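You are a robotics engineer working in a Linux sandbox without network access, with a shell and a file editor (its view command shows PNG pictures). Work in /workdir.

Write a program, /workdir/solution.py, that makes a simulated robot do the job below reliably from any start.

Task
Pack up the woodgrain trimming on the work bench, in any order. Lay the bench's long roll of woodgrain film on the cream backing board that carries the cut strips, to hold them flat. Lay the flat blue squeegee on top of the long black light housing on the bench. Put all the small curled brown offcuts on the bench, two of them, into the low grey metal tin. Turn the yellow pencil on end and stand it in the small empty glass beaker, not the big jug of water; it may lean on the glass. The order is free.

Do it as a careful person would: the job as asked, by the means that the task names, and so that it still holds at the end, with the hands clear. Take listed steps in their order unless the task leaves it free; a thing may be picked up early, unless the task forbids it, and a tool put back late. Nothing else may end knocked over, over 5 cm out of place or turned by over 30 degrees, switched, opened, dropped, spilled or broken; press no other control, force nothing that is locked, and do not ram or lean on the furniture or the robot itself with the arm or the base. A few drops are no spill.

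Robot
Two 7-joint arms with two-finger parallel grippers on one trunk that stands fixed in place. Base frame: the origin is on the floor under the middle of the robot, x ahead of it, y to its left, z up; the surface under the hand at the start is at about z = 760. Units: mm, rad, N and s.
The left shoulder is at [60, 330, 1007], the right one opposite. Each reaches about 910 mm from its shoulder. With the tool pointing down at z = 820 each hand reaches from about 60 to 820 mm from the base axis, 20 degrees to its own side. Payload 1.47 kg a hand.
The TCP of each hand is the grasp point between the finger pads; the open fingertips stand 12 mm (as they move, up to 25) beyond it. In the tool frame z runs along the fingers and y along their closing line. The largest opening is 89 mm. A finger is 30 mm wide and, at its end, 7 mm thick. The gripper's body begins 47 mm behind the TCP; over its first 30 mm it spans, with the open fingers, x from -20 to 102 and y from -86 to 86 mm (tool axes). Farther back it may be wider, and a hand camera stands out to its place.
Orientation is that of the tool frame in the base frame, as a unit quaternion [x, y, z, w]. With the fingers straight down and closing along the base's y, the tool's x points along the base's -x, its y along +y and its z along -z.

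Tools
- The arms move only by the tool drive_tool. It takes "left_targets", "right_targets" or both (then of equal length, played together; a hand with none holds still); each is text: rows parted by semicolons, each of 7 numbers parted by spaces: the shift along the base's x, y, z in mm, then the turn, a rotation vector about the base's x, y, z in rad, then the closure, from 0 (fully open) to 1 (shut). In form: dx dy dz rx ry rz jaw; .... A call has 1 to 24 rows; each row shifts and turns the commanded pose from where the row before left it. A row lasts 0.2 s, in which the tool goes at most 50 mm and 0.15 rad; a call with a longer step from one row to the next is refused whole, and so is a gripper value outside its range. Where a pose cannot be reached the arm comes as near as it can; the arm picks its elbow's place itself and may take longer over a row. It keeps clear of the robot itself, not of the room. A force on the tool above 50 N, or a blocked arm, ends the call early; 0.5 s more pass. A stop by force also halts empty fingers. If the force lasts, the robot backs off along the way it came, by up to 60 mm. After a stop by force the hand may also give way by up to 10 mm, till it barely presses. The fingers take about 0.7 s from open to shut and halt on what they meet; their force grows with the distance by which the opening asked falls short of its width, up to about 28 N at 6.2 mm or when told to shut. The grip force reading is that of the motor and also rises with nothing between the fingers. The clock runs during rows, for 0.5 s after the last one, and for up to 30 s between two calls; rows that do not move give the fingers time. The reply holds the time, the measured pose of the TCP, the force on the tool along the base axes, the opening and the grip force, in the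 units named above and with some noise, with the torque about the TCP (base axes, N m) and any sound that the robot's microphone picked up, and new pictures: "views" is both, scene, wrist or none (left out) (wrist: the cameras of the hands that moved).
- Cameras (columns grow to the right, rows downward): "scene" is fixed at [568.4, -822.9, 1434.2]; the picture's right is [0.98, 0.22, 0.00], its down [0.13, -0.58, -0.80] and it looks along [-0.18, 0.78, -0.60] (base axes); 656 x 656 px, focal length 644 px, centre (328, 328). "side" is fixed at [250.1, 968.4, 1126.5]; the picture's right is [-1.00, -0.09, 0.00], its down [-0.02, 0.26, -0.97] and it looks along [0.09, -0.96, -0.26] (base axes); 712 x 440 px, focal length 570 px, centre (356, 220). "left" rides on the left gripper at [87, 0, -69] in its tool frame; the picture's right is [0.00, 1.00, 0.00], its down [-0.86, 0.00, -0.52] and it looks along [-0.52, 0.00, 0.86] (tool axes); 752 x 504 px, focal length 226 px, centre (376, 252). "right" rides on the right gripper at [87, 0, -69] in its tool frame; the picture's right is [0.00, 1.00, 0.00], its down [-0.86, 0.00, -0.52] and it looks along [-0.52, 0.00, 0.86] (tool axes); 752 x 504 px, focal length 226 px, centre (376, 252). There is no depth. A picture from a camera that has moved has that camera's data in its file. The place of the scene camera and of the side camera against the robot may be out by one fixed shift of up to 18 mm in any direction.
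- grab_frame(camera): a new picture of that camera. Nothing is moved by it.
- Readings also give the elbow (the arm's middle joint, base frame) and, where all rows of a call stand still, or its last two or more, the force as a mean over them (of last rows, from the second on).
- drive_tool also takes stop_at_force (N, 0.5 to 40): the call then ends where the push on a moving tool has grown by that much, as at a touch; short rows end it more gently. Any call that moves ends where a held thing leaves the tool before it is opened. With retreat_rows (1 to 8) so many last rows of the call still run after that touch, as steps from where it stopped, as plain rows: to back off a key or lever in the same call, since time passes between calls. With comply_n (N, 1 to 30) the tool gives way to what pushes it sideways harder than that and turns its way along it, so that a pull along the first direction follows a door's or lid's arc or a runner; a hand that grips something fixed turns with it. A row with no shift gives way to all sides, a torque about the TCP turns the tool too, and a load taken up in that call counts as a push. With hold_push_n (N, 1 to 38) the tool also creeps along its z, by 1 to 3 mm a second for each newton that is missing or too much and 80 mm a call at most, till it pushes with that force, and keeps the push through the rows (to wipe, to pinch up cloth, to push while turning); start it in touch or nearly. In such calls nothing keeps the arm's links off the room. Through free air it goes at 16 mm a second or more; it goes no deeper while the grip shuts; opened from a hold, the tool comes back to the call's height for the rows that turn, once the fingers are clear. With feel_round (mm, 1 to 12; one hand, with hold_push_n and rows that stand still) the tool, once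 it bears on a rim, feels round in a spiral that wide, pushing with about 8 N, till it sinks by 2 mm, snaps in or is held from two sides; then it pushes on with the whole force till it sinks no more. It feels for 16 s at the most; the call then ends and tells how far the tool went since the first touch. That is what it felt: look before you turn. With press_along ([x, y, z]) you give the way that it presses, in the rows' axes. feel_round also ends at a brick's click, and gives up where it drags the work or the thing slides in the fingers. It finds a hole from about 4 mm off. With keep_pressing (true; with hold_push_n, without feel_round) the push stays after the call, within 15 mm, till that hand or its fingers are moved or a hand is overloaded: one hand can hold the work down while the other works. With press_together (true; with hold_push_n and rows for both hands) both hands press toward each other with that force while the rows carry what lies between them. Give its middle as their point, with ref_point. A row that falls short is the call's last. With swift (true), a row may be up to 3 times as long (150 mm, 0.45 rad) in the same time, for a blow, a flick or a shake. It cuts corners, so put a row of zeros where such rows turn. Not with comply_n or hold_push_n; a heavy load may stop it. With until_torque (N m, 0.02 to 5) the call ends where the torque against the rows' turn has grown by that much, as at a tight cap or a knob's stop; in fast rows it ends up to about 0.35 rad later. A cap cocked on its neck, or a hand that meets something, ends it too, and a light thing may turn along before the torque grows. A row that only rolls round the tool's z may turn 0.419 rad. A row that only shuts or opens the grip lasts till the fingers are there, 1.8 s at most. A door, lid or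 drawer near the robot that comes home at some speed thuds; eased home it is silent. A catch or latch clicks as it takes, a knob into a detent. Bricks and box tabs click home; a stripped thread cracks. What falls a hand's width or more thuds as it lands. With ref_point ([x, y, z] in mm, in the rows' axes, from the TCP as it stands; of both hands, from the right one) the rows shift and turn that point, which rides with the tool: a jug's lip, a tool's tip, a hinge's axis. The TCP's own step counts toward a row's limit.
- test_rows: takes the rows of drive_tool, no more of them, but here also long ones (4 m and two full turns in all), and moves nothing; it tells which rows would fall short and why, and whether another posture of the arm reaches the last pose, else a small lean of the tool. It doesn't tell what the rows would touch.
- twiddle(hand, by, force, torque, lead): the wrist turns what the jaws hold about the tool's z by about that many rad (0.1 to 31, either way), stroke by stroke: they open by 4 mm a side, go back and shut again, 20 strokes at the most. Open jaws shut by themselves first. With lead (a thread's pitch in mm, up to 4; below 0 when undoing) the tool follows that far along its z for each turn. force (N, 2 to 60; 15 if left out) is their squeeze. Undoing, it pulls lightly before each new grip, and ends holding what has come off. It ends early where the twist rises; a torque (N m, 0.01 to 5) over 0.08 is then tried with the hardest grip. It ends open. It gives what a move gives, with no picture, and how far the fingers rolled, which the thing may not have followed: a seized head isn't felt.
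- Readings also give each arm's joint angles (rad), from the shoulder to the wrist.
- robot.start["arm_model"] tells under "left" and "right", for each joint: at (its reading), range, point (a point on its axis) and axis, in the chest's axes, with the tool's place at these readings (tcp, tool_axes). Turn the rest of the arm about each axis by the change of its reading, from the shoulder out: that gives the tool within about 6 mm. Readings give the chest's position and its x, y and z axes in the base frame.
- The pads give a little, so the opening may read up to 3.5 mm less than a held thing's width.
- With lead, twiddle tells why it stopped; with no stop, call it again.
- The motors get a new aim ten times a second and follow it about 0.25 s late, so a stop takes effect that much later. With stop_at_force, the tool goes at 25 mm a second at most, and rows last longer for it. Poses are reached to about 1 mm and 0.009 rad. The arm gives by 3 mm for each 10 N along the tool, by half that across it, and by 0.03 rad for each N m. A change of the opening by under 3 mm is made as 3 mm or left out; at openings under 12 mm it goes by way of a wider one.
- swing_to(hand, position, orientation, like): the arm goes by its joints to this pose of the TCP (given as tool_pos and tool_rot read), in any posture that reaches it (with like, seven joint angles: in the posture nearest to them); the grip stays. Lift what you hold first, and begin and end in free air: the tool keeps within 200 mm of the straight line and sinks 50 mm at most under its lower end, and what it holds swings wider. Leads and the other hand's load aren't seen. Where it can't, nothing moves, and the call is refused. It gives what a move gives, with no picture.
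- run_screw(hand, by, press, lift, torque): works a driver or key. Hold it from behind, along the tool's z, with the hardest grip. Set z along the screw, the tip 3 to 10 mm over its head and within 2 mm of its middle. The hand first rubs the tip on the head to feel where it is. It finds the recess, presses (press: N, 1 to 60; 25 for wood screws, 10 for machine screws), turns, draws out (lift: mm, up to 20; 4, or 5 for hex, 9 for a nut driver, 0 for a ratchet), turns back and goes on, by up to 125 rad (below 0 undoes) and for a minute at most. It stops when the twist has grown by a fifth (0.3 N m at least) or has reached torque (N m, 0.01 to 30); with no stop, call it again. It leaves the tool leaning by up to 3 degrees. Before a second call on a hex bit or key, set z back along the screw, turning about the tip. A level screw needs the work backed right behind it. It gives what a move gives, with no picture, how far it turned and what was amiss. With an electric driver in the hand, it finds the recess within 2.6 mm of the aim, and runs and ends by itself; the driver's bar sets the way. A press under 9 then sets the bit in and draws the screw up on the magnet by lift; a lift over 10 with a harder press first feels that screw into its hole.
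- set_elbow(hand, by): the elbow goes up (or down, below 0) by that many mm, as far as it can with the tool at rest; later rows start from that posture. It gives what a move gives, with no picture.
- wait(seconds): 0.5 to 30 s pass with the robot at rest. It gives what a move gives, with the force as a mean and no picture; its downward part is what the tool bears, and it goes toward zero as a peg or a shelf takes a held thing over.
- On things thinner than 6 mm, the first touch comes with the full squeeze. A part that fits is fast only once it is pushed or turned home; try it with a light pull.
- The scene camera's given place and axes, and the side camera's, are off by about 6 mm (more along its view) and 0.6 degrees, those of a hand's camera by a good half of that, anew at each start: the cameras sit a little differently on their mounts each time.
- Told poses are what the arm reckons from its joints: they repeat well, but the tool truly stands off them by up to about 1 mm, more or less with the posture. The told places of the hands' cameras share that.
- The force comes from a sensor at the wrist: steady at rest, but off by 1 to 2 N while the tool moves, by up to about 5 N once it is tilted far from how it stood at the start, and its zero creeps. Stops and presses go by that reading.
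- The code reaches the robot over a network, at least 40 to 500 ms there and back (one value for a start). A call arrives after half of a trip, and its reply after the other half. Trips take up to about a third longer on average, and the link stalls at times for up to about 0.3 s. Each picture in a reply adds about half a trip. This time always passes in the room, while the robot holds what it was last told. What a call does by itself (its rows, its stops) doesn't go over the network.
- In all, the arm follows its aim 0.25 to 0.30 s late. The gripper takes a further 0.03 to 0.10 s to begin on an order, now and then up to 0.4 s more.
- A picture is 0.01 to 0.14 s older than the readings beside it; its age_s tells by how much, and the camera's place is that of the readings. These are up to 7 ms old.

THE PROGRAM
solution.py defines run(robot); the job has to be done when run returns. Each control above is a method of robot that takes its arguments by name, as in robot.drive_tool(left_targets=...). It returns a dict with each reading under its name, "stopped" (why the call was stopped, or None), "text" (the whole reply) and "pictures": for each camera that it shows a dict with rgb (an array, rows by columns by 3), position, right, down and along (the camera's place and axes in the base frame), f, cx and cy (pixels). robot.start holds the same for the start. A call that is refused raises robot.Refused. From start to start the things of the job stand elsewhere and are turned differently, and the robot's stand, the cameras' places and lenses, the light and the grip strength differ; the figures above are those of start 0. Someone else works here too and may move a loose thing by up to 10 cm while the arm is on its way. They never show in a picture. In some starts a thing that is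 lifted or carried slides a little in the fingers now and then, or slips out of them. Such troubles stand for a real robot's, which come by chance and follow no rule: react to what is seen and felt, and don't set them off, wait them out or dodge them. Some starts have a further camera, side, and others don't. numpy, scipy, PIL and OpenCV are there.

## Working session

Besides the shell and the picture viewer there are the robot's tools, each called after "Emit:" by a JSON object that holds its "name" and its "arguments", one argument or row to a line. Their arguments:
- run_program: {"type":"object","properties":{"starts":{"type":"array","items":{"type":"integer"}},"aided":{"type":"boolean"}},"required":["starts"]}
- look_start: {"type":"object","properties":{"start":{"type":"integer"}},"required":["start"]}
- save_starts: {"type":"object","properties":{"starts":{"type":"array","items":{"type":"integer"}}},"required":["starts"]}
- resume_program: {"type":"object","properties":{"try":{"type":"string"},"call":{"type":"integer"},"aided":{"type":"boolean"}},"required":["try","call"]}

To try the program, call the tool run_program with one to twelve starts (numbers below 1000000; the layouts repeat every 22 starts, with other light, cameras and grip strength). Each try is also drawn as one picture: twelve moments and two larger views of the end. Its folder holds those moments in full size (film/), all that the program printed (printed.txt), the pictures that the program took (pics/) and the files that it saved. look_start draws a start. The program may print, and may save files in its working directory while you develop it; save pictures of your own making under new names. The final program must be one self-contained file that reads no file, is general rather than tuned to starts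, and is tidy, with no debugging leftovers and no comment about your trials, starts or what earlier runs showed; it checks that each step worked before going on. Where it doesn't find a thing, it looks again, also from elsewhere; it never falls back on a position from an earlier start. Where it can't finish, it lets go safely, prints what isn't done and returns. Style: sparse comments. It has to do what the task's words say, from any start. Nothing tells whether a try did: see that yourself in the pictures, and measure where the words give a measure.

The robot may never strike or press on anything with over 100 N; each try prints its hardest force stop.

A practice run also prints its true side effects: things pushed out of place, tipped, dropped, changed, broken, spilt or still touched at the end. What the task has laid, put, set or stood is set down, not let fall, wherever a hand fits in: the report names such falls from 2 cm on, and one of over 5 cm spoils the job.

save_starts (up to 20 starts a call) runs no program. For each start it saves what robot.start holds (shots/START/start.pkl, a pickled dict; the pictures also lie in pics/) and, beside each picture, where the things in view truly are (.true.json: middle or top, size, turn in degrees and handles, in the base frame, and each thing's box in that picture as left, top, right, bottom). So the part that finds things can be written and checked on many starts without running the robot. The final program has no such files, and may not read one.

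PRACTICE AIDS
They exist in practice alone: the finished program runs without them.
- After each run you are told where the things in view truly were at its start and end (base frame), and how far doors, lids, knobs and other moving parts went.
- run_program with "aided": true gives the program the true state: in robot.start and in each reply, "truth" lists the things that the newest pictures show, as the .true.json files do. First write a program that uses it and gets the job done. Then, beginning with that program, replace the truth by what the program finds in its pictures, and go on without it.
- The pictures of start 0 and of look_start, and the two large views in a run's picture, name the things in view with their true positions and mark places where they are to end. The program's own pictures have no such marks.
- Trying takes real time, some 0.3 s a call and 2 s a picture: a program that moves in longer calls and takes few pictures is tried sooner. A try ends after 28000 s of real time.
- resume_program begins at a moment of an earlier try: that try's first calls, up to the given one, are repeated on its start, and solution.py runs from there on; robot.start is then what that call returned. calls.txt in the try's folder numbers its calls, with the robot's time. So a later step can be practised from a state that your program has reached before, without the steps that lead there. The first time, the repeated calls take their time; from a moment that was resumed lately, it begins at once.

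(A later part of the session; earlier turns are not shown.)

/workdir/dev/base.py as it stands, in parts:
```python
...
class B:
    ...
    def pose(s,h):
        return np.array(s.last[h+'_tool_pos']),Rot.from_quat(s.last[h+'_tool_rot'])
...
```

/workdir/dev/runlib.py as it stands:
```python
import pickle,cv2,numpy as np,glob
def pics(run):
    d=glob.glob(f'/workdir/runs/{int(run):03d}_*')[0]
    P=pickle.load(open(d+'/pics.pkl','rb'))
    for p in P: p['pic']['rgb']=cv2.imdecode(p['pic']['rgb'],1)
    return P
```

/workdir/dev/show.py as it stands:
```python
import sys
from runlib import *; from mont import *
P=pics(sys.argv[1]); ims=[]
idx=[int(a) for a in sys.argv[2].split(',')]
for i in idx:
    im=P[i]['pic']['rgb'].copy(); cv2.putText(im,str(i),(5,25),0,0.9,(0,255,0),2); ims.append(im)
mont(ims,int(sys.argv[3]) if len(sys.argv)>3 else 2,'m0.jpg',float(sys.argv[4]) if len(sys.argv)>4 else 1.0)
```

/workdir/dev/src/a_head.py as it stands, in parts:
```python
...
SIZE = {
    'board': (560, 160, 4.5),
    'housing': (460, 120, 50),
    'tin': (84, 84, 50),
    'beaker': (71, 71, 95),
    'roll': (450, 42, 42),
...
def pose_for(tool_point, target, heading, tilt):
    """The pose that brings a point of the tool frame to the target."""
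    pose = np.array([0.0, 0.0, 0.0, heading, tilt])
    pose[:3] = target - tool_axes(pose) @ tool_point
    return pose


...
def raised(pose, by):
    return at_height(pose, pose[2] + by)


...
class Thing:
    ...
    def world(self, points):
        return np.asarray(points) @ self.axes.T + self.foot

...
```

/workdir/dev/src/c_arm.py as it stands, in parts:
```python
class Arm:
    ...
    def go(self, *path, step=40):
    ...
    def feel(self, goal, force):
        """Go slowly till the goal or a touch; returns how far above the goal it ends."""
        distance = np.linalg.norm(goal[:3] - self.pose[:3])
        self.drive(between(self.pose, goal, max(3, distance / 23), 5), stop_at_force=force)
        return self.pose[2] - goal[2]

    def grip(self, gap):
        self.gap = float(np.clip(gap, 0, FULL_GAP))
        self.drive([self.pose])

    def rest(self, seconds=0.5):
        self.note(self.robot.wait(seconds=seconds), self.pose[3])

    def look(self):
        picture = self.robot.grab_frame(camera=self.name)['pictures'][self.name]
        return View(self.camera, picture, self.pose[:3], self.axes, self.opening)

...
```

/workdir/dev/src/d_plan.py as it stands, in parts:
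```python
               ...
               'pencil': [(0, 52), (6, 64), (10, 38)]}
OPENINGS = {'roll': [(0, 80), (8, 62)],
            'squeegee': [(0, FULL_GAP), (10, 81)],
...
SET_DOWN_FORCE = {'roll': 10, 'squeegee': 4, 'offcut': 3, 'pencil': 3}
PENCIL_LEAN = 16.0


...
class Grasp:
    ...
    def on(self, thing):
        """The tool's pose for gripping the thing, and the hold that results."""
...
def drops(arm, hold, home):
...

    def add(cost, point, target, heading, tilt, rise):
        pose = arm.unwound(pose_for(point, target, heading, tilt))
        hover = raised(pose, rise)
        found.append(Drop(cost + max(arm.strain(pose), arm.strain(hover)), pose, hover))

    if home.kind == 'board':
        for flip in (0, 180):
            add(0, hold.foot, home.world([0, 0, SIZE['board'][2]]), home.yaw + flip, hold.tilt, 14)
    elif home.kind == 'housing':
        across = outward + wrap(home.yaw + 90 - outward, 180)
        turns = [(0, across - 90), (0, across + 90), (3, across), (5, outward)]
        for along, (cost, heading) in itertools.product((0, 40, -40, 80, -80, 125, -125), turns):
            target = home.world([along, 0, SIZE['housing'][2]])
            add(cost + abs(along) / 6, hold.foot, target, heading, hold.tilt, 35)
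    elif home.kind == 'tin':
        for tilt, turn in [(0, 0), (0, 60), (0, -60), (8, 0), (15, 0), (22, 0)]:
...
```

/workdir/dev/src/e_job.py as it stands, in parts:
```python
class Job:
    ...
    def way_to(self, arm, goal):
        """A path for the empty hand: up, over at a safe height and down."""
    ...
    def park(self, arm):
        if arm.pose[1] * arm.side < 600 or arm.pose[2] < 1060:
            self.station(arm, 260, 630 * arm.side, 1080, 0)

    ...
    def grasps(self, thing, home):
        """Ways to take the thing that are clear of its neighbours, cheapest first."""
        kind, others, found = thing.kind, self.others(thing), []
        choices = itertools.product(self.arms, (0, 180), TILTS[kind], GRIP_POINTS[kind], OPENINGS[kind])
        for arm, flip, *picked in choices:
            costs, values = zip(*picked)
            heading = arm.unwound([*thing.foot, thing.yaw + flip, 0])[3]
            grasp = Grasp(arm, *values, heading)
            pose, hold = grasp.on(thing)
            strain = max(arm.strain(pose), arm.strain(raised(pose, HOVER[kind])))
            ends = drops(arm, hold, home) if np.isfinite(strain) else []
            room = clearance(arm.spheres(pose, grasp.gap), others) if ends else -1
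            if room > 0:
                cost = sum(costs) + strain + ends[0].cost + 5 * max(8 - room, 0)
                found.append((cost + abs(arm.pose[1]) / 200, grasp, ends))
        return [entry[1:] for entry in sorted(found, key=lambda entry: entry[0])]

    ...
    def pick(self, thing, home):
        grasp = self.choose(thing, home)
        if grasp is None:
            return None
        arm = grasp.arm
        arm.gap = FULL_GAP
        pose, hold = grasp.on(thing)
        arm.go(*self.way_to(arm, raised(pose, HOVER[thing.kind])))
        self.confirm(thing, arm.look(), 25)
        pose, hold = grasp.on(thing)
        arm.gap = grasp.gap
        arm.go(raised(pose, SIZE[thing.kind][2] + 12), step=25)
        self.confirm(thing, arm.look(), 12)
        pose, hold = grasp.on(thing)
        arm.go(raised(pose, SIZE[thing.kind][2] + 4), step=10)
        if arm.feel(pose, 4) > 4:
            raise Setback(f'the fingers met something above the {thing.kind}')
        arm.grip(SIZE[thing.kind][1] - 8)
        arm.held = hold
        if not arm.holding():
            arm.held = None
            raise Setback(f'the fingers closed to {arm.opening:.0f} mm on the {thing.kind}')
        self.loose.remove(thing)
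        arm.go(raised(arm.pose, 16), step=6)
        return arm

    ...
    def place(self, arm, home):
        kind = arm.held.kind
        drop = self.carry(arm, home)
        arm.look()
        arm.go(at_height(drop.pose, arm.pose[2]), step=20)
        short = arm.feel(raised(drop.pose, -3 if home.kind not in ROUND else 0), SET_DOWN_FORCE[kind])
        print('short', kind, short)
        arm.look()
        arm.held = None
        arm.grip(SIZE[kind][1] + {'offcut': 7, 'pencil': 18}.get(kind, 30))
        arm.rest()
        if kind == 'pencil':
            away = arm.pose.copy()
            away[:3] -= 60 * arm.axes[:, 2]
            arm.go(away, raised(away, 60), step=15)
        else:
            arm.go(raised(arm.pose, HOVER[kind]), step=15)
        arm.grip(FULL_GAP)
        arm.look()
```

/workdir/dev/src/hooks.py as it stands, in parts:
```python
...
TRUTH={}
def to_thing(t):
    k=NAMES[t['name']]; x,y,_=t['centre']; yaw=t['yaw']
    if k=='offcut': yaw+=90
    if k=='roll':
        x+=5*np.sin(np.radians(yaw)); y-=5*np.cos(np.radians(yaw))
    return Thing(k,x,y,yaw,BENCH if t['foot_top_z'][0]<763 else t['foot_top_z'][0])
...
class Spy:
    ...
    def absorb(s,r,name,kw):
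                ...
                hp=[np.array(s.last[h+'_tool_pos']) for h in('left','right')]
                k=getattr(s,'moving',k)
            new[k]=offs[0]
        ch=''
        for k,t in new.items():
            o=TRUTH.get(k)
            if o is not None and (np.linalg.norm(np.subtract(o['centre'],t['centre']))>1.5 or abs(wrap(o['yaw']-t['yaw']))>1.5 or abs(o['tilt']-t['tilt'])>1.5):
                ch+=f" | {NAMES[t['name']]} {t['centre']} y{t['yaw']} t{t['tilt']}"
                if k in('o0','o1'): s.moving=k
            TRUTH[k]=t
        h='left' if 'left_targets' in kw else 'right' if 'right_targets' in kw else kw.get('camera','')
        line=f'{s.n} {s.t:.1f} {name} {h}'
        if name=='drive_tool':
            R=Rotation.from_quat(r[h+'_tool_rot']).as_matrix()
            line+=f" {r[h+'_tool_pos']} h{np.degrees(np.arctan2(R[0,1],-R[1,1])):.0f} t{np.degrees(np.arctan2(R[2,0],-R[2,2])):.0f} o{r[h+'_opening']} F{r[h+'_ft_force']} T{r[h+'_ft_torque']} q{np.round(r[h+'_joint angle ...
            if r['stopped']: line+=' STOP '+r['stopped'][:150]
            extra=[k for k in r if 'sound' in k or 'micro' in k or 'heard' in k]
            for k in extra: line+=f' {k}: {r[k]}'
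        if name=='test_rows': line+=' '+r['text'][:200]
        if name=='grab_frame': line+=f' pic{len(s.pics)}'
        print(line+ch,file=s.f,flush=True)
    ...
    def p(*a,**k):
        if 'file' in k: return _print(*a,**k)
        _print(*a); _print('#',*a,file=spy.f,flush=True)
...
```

View /workdir/dev/m0.jpg

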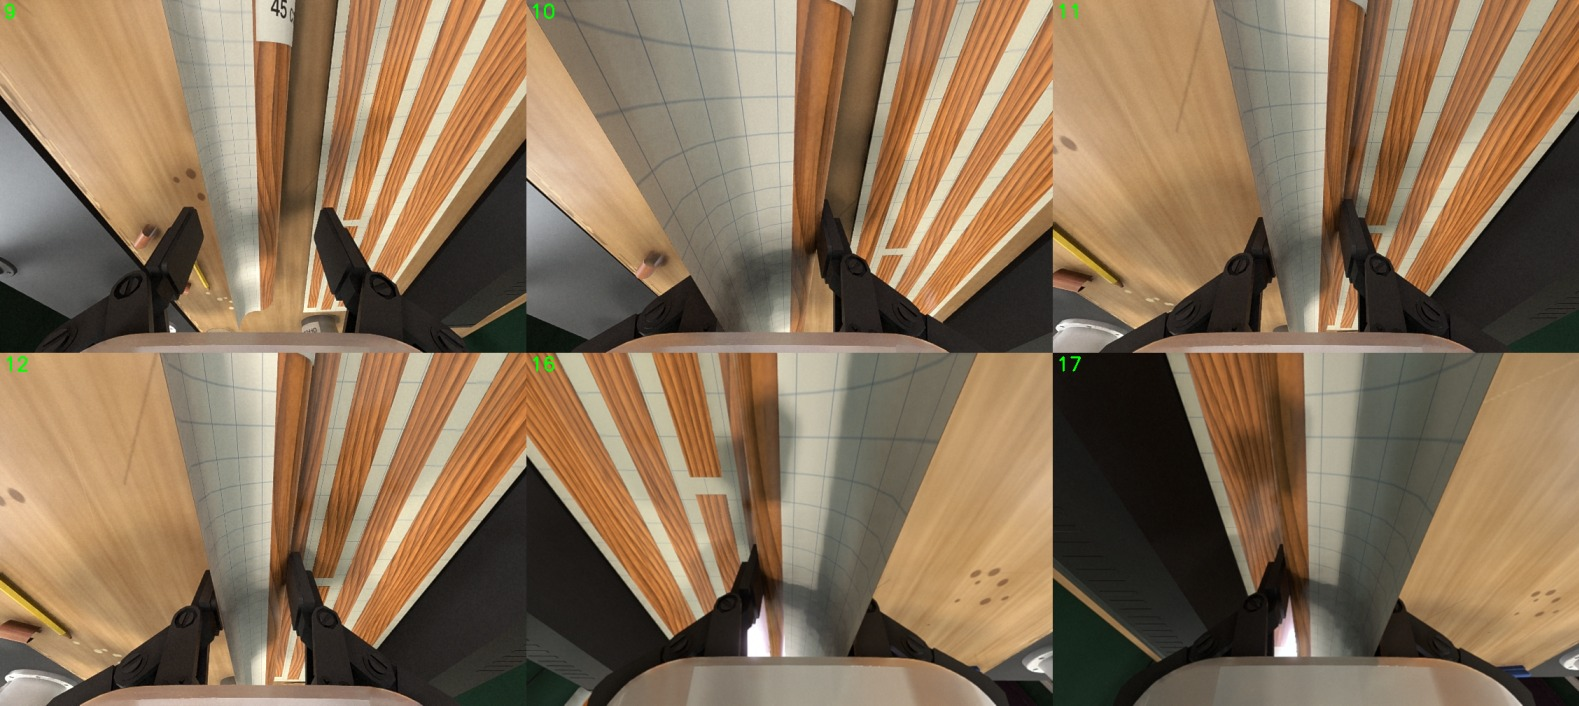

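```bash
cd /workdir; grep -E "^(5[89]|6[0-6]) " runs/005_start0/trace.txt | sed -e 's/q\[[^]]*\]//' | cut -c1-200
cat > dev/src/exp1.py <<'E'
def run(robot):
    job=Job(robot); arm=job.arms[0]
    job.park(job.arms[1])
    def roll():
        arm.look(); t=TRUTH['roll of teak film']; return to_thing(t),t
    for k,mode in enumerate(['plain','press','slow','plain','press','slow','diag','diag']):
        th,t=roll()
        g=Grasp(arm,0,0,80,-90); pose,hold=g.on(th)
        arm.gap=80
        arm.go(*job.way_to(arm,raised(pose,60)))
        th,t=roll(); pose,hold=g.on(th)
        arm.go(raised(pose,45)); arm.feel(pose,4)
        arm.grip(0)
        arm.go(raised(pose,45),step=8); arm.rest(); print('held',arm.opening,arm.force,arm.torque,roll()[1]['centre'])
        b=to_thing(TRUTH['waxed backing board'])
        goal=pose_for(hold.foot,b.world([0,(-8,0,15)[k%3],4.5]),-90 if mode!='diag' else -80,0)
        arm.go(raised(goal,40),step=15); print('carried',arm.opening,arm.force,arm.torque,roll()[1]['centre'])
        s=arm.feel(raised(goal,-4),10); arm.rest(); t=roll()[1]
        print(mode,'down',s,arm.force,t['centre'],t['tilt'])
        if mode=='press':
            arm.go(raised(arm.pose,-2)); print(arm.force)
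        if mode=='slow':
            for gap in (40,43,46,49,52): arm.grip(gap); t=roll()[1]; print('  gap',gap,arm.opening,t['centre'],t['tilt'])
        arm.grip(72)
        for w in (0.5,1,2,4):
            arm.rest(w); t=roll()[1]; print('  ',w,t['centre'],t['yaw'],t['tilt'])
        arm.go(raised(arm.pose,90),step=15)
        for w in (0.5,5):
            arm.rest(w); t=roll()[1]; print('  up',w,t['centre'],t['yaw'],t['tilt'])
E
cd dev/src && cat a_head.py c_arm.py d_plan.py e_job.py aided.py exp1.py hooks.py > ../../solution.py
```

```text
58 84.4 grab_frame left pic18
59 86.5 drive_tool left [643.9, 24.8, 793.6] h-90 t0 o71.6 F[-0.2, 0.0, 1.1] T[-0.02, 0.01, 0.01] 
60 87.6 wait 
61 90.0 drive_tool left [642.9, 25.3, 922.4] h-90 t0 o71.6 F[0.0, 0.1, 0.2] T[-0.01, 0.0, -0.01] 
62 91.1 drive_tool left [643.3, 25.2, 922.8] h-90 t0 o88.8 F[0.0, -0.3, 0.1] T[0.04, 0.0, -0.01] 
63 91.1 grab_frame left pic19
64 92.8 drive_tool left [608.6, 43.9, 999.5] h-90 t0 o88.8 F[0.5, 0.0, 0.4] T[-0.01, 0.07, 0.0] 
65 98.0 drive_tool left [260.3, 630.2, 1080.1] h-0 t-0 o88.8 F[-0.2, 0.0, 0.1] T[0.01, -0.02, -0.01] 
66 98.0 test_rows right right hand would fall short: row 3, 4, 5 (row 3: the arm would meet the other arm; short by 26.0 mm and 0.0 rad; another posture of the arm reaches the last pose)
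```

Emit:
{"name": "run_program", "arguments": {
  "starts": [1],
  "aided": true
}}

```text
start 1: the program ran to its end; ended at 431 s after 251 calls; force stops 0; side effects: none; picture: runs/006_start1/film.png
truly, at the start (base frame, mm): roll of teak film middle [414.0, 120.0, 794.0], turned -90.0 degrees; waxed backing board middle [550.0, 70.0, 762.0], turned -90.0 degrees; felt-edged squeegee middle [274.0, 351.0, 768.0], turned 81.0 degrees; bare light housing middle [791.0, 30.0, 785.0], turned 109.0 degrees; curled offcut middle [340.0, 118.0, 768.0], turned 92.0 degrees; scrap tin middle [273.0, -270.0, 785.0], turned 11.0 degrees; curled offcut middle [264.0, 145.0, 768.0], turned -71.0 degrees; pencil middle [322.0, -7.0, 764.0], turned -124.0 degrees; lab beaker middle [408.0, -281.0, 807.0], turned -103.0 degrees; short woodgrain strip middle [518.0, 207.0, 764.0], turned -90.0 degrees; narrow woodgrain strip middle [487.0, 70.0, 764.0], turned -90.0 degrees; short woodgrain strip middle [518.0, -67.0, 764.0], turned -90.0 degrees; long woodgrain strip middle [552.0, 70.0, 764.0], turned -90.0 degrees; wide woodgrain strip middle [598.0, 70.0, 764.0], turned -90.0 degrees; yellow duster middle [575.0, 476.0, 761.0], its own corners [[469.0, 576.0, 761.0], [471.0, 382.0, 762.0], [668.0, 383.0, 764.0], [667.0, 577.0, 762.0]], 100% lying open
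truly, at the end (base frame, mm): roll of teak film middle [560.0, 73.0, 785.0], turned -80.0 degrees; waxed backing board middle [549.0, 70.0, 762.0], turned -90.0 degrees; felt-edged squeegee middle [274.0, 351.0, 768.0], turned 81.0 degrees; bare light housing middle [791.0, 30.0, 785.0], turned 109.0 degrees; curled offcut middle [340.0, 118.0, 768.0], turned 92.0 degrees; scrap tin middle [273.0, -270.0, 785.0], turned 11.0 degrees; curled offcut middle [264.0, 145.0, 768.0], turned -71.0 degrees; pencil middle [322.0, -7.0, 764.0], turned -124.0 degrees; lab beaker middle [408.0, -281.0, 807.0], turned -103.0 degrees; long woodgrain strip middle [551.0, 70.0, 764.0], turned -90.0 degrees; wide woodgrain strip middle [597.0, 70.0, 764.0], turned -90.0 degrees; narrow woodgrain strip middle [486.0, 70.0, 764.0], turned -90.0 degrees; short woodgrain strip middle [517.0, 207.0, 764.0], turned -90.0 degrees; short woodgrain strip middle [517.0, -67.0, 764.0], turned -90.0 degrees; ruler middle [750.0, -235.0, 761.0], turned -2.0 degrees; sponge middle [730.0, 400.0, 776.0]
truly, parts that move: kitchen scale tare button slides from 0 (shut) to 2 (open) mm: -0 at the start, -0 to -0 on the way, -0 at the end
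0] -90.0 1
   1 [573.0, 70.0, 799.0] -90.0 1
   2 [573.0, 70.0, 799.0] -90.0 1
   4 [573.0, 70.0, 799.0] -90.0 1
  up 0.5 [574.0, 70.0, 798.0] -90.0 0
  up 5 [574.0, 70.0, 798.0] -90.0 0
held 43.8 [ 0.1 -0.1 -3.7] [0.01 0.02 0.  ] [571.0, 70.0, 843.0]
carried 43.8 [ 0.1 -0.2 -3.8] [0.04 0.04 0.  ] [544.0, 70.0, 840.0]
plain down 4.335294117647095 [ 0.1 -0.3 -2.5] [544.0, 70.0, 800.0] 10
   0.5 [536.0, 70.0, 799.0] -90.0 24
   1 [536.0, 70.0, 799.0] -90.0 24
   2 [536.0, 70.0, 799.0] -90.0 24
   4 [536.0, 70.0, 799.0] -90.0 24
  up 0.5 [536.0, 70.0, 799.0] -90.0 24
  up 5 [536.0, 70.0, 799.0] -90.0 24
held 43.8 [ 0.3 -0.4 -3.8] [0.06 0.04 0.  ] [529.0, 71.0, 839.0]
carried 43.8 [ 0.4 -0.3 -3.7] [0.03 0.06 0.01] [549.0, 71.0, 840.0]
press down 3.735294117647072 [0.1 0.9 2.8] [550.0, 71.0, 800.0] 25
[-1.2  1.9  6.1]
   0.5 [561.0, 70.0, 799.0] -90.0 5
   1 [561.0, 70.0, 799.0] -90.0 5
   2 [561.0, 70.0, 799.0] -90.0 5
   4 [561.0, 70.0, 799.0] -90.0 5
  up 0.5 [608.0, 70.0, 784.0] -90.0 82
  up 5 [608.0, 70.0, 784.0] -90.0 82
held 46.5 [ 0.4 -0.2 -3.5] [ 0.04  0.06 -0.01] [613.0, 69.0, 824.0]
carried 46.5 [ 0.8 -0.3 -3.5] [0.05 0.11 0.  ] [576.0, 70.0, 826.0]
slow down 8.335294117647095 [ 1.1 -0.5 -1.9] [576.0, 69.0, 791.0] 89
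  gap 40 46.5 [576.0, 69.0, 791.0] 89
  gap 43 46.5 [576.0, 69.0, 791.0] 89
  gap 46 47.6 [577.0, 69.0, 784.0] 79
  gap 49 47.6 [577.0, 69.0, 784.0] 79
  gap 52 52.5 [577.0, 69.0, 784.0] 79
   0.5 [577.0, 69.0, 784.0] -90.0 79
   1 [577.0, 69.0, 784.0] -90.0 79
   2 [577.0, 69.0, 784.0] -90.0 79
   4 [577.0, 69.0, 784.0] -90.0 79
  up 0.5 [577.0, 69.0, 784.0] -90.0 79
  up 5 [577.0, 69.0, 784.0] -90.0 79
held 45.8 [ 0.5 -0.2 -3.7] [ 0.04  0.08 -0.01] [581.0, 69.0, 818.0]
carried 45.8 [ 0.8 -0.3 -3.4] [0.05 0.11 0.01] [552.0, 71.0, 823.0]
diag down 11.835294117647095 [ 0.8 -0.1 -2.3] [553.0, 72.0, 790.0] 89
   0.5 [548.0, 70.0, 786.0] -79.0 72
   1 [548.0, 70.0, 786.0] -79.0 72
   2 [548.0, 70.0, 786.0] -79.0 72
   4 [548.0, 70.0, 786.0] -79.0 72
  up 0.5 [548.0, 70.0, 786.0] -79.0 72
  up 5 [548.0, 70.0, 786.0] -79.0 72
held 45.8 [ 0.7 -0.3 -3.7] [0.03 0.11 0.  ] [552.0, 73.0, 818.0]
carried 45.8 [ 0.8 -0.3 -3.9] [ 0.03  0.12 -0.01] [560.0, 73.0, 822.0]
diag down 12.235294117647072 [ 2.  -0.2 -0.9] [560.0, 73.0, 790.0] 88
   0.5 [560.0, 73.0, 785.0] -80.0 80
   1 [560.0, 73.0, 785.0] -80.0 80
   2 [560.0, 73.0, 785.0] -80.0 80
   4 [560.0, 73.0, 785.0] -80.0 80
  up 0.5 [560.0, 73.0, 785.0] -80.0 80
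  up 5 [560.0, 73.0, 785.0] -80.0 80
```

```bash
cd /workdir; head -34 runs/006_start1/printed.txt | cut -c1-120; cd dev; python3 -c "
from runlib import *; from mont import *
P=pics(6)
idx=[i for i,p in enumerate(P) if p['cam']=='left']
sel=[]
for i in idx:
    t=P[i]['known']['roll of teak film']
    if P[i]['pos'][2]>850 and i>3: sel.append((i,t['tilt']))
print(sel)
"
```

```text
held 43.8 [ 0.  -0.1 -3.7] [0.02 0.02 0.  ] [411.0, 121.0, 839.0]
carried 43.8 [-0.1  0.1 -3.7] [-0.02 -0.01  0.  ] [544.0, 70.0, 839.0]
plain down 4.435294117647118 [-1.6  0.7  4.2] [545.0, 70.0, 800.0] 10
   0.5 [551.0, 70.0, 799.0] -90.0 0
   1 [551.0, 70.0, 799.0] -90.0 0
   2 [551.0, 70.0, 799.0] -90.0 0
   4 [551.0, 70.0, 799.0] -90.0 0
  up 0.5 [551.0, 70.0, 799.0] -90.0 0
  up 5 [551.0, 70.0, 799.0] -90.0 0
held 43.8 [-0.1 -0.1 -3.6] [ 0.03 -0.01  0.01] [548.0, 70.0, 843.0]
carried 43.8 [-0.3  0.  -3.9] [ 0.01 -0.04 -0.01] [552.0, 70.0, 839.0]
press down 4.735294117647072 [-0.1 -0.2 -2.8] [553.0, 70.0, 801.0] 11
[-0.8  0.6  1. ]
   0.5 [559.0, 69.0, 799.0] -90.0 0
   1 [559.0, 69.0, 799.0] -90.0 0
   2 [559.0, 69.0, 799.0] -90.0 0
   4 [559.0, 69.0, 799.0] -90.0 0
  up 0.5 [559.0, 69.0, 799.0] -90.0 0
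  up 5 [559.0, 69.0, 799.0] -90.0 0
held 43.8 [ 0.1 -0.1 -4.1] [ 0.02  0.02 -0.01] [556.0, 69.0, 841.0]
carried 43.8 [ 0.1 -0.1 -3.8] [0.   0.02 0.  ] [567.0, 70.0, 838.0]
slow down 4.935294117647118 [-0.9  1.2  3.8] [568.0, 70.0, 799.0] 10
  gap 40 43.8 [568.0, 70.0, 799.0] 10
  gap 43 43.8 [567.0, 70.0, 799.0] 11
  gap 46 46.5 [568.0, 70.0, 799.0] 10
  gap 49 49.7 [568.0, 70.0, 799.0] 10
  gap 52 52.5 [569.0, 70.0, 799.0] 9
   0.5 [573.0, 70.0, 799.0] -90.0 1
   1 [573.0, 70.0, 799.0] -90.0 1
   2 [573.0, 70.0, 799.0] -90.0 1
   4 [573.0, 70.0, 799.0] -90.0 1
  up 0.5 [574.0, 70.0, 798.0] -90.0 0
  up 5 [574.0, 70.0, 798.0] -90.0 0
held 43.8 [ 0.1 -0.1 -3.7] [0.01 0.02 0.  ] [571.0, 70.0, 843.0]
[(11, 0), (12, 0), (13, 0), (14, 0), (22, 0), (23, 0), (24, 0), (25, 0), (38, 0), (39, 0), (40, 0), (41, 0), (49, 24), (50, 24), (51, 24), (52, 24), (60, 82), (61, 82), (62, 82), (63, 82), (76, 79), (77, 79), (78, 79), (79, 79), (87, 72), (88, 72), (89, 72), (90, 72), (98, 80), (99, 80)]
```

```bash
cd /workdir/dev; python3 show.py 6 14,15,17,58,60,62,63,64,76 3 0.62; grep -E "pic(14|15|17|58|60|62|63|64|76)$" ../runs/006_start1/trace.txt; grep -B3 -A1 -E "pic(59|60|63|64)( |$)" ../runs/006_start1/trace.txt | sed -e 's/q\[[^]]*\]//' | cut -c1-200
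```

```text
34 64.1 grab_frame left pic14
40 75.5 grab_frame left pic15
45 83.7 grab_frame left pic17
148 253.1 grab_frame left pic58
153 263.0 grab_frame left pic60
156 269.7 grab_frame left pic62
160 276.1 grab_frame left pic63
166 287.8 grab_frame left pic64
193 326.2 grab_frame left pic76
148 253.1 grab_frame left pic58
#    2 [561.0, 70.0, 799.0] -90.0 5
149 258.8 wait 
150 258.8 grab_frame left pic59
#    4 [561.0, 70.0, 799.0] -90.0 5
151 261.5 drive_tool left [549.8, 69.8, 879.7] h-90 t0 o72.4 F[0.3, -0.5, 0.0] T[0.07, 0.05, 0.0]  | roll [608.0, 70.0, 784.0] y-90.0 t82
152 263.0 wait 
153 263.0 grab_frame left pic60
#   up 0.5 [608.0, 70.0, 784.0] -90.0 82
--
157 272.7 drive_tool left [549.9, 70.3, 1000.6] h-90 t-0 o80.5 F[0.5, -0.5, -0.1] T[0.06, 0.08, 0.0] 
158 274.2 drive_tool left [603.2, 69.9, 999.5] h-90 t0 o80.5 F[0.4, -0.2, 0.0] T[0.03, 0.05, 0.0] 
159 276.1 drive_tool left [602.9, 70.5, 851.0] h-90 t-0 o80.5 F[0.2, -0.1, -0.2] T[0.03, 0.04, 0.0] 
160 276.1 grab_frame left pic63
161 277.9 drive_tool left [602.9, 69.0, 837.2] h-90 t0 o80.5 F[0.6, -0.3, 0.3] T[0.05, 0.09, 0.0] 
--
163 284.1 drive_tool left [603.9, 70.7, 792.9] h-90 t0 o47.2 F[-1.0, 1.0, 4.0] T[0.14, -0.21, 0.02]  | roll [615.0, 70.0, 784.0] y-90.0 t87
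164 286.3 drive_tool left [602.1, 70.7, 833.0] h-90 t0 o46.5 F[0.4, -0.3, -3.7] T[0.05, 0.06, -0.01]  | roll [613.0, 70.0, 823.0] y-90.0 t90
165 287.8 wait 
166 287.8 grab_frame left pic64
# held 46.5 [ 0.4 -0.2 -3.5] [ 0.04  0.06 -0.01] [613.0, 69.0, 824.0]
```

View /workdir/dev/m0.jpg

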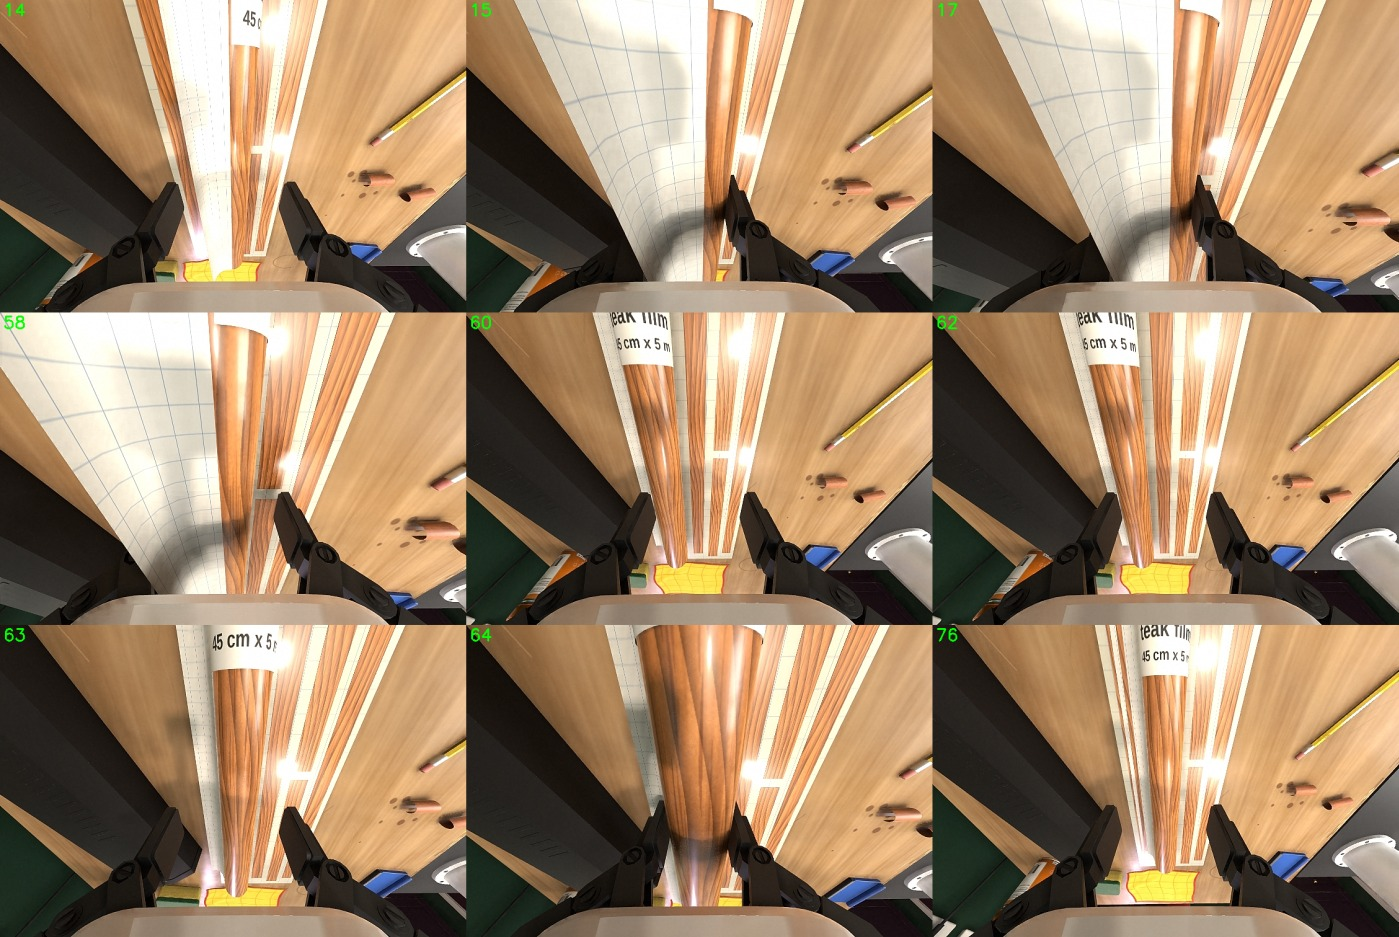

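```bash
cd /workdir/dev/src && python3 - <<'E'
import re
s=open('d_plan.py').read()
s=s.replace("home.world([0, 0, SIZE['board'][2]]), home.yaw + flip, hold.tilt, 14)","home.world([0, -15, SIZE['board'][2]]), home.yaw + flip, hold.tilt, 41)")
s=s.replace("'roll': [(0, 80), (8, 62)]","'roll': [(0, 84), (8, 64)]")
s=s.replace("PENCIL_LEAN = 16.0","PENCIL_LEAN = 16.0\nLIFT = {'roll': 45, 'squeegee': 30, 'offcut': 28, 'pencil': 22}")
open('d_plan.py','w').write(s)
s=open('e_job.py').read()
s=s.replace("arm.go(raised(arm.pose, 16), step=6)","arm.go(raised(arm.pose, LIFT[thing.kind]), step=8)")
s=s.replace("""        arm.grip(SIZE[kind][1] + {'offcut': 7, 'pencil': 18}.get(kind, 30))
""","""        if kind == 'roll':
            for gap in (47, 51, 55): arm.grip(gap)
        arm.grip(SIZE[kind][1] + {'offcut': 7, 'pencil': 18}.get(kind, 50))
""")
s=s.replace("arm.pose[1]) / 200","arm.pose[1]) / 400")
open('e_job.py','w').write(s)
s=open('hooks.py').read()
s=s.replace("""                if k in('o0','o1'): s.moving=k
""","""                if k in('o0','o1'): s.moving=k
                for hh in('left','right'):
                    rel=(np.array(t['centre'])-s.last[hh+'_tool_pos'])@Rotation.from_quat(s.last[hh+'_tool_rot']).as_matrix()
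                    if np.linalg.norm(rel)<100: ch+=f' rel{np.round(rel).astype(int).tolist()}'
""")
open('hooks.py','w').write(s)
E
cat a_head.py c_arm.py d_plan.py e_job.py aided.py hooks.py > ../../solution.py
```

```text
(no output)
```

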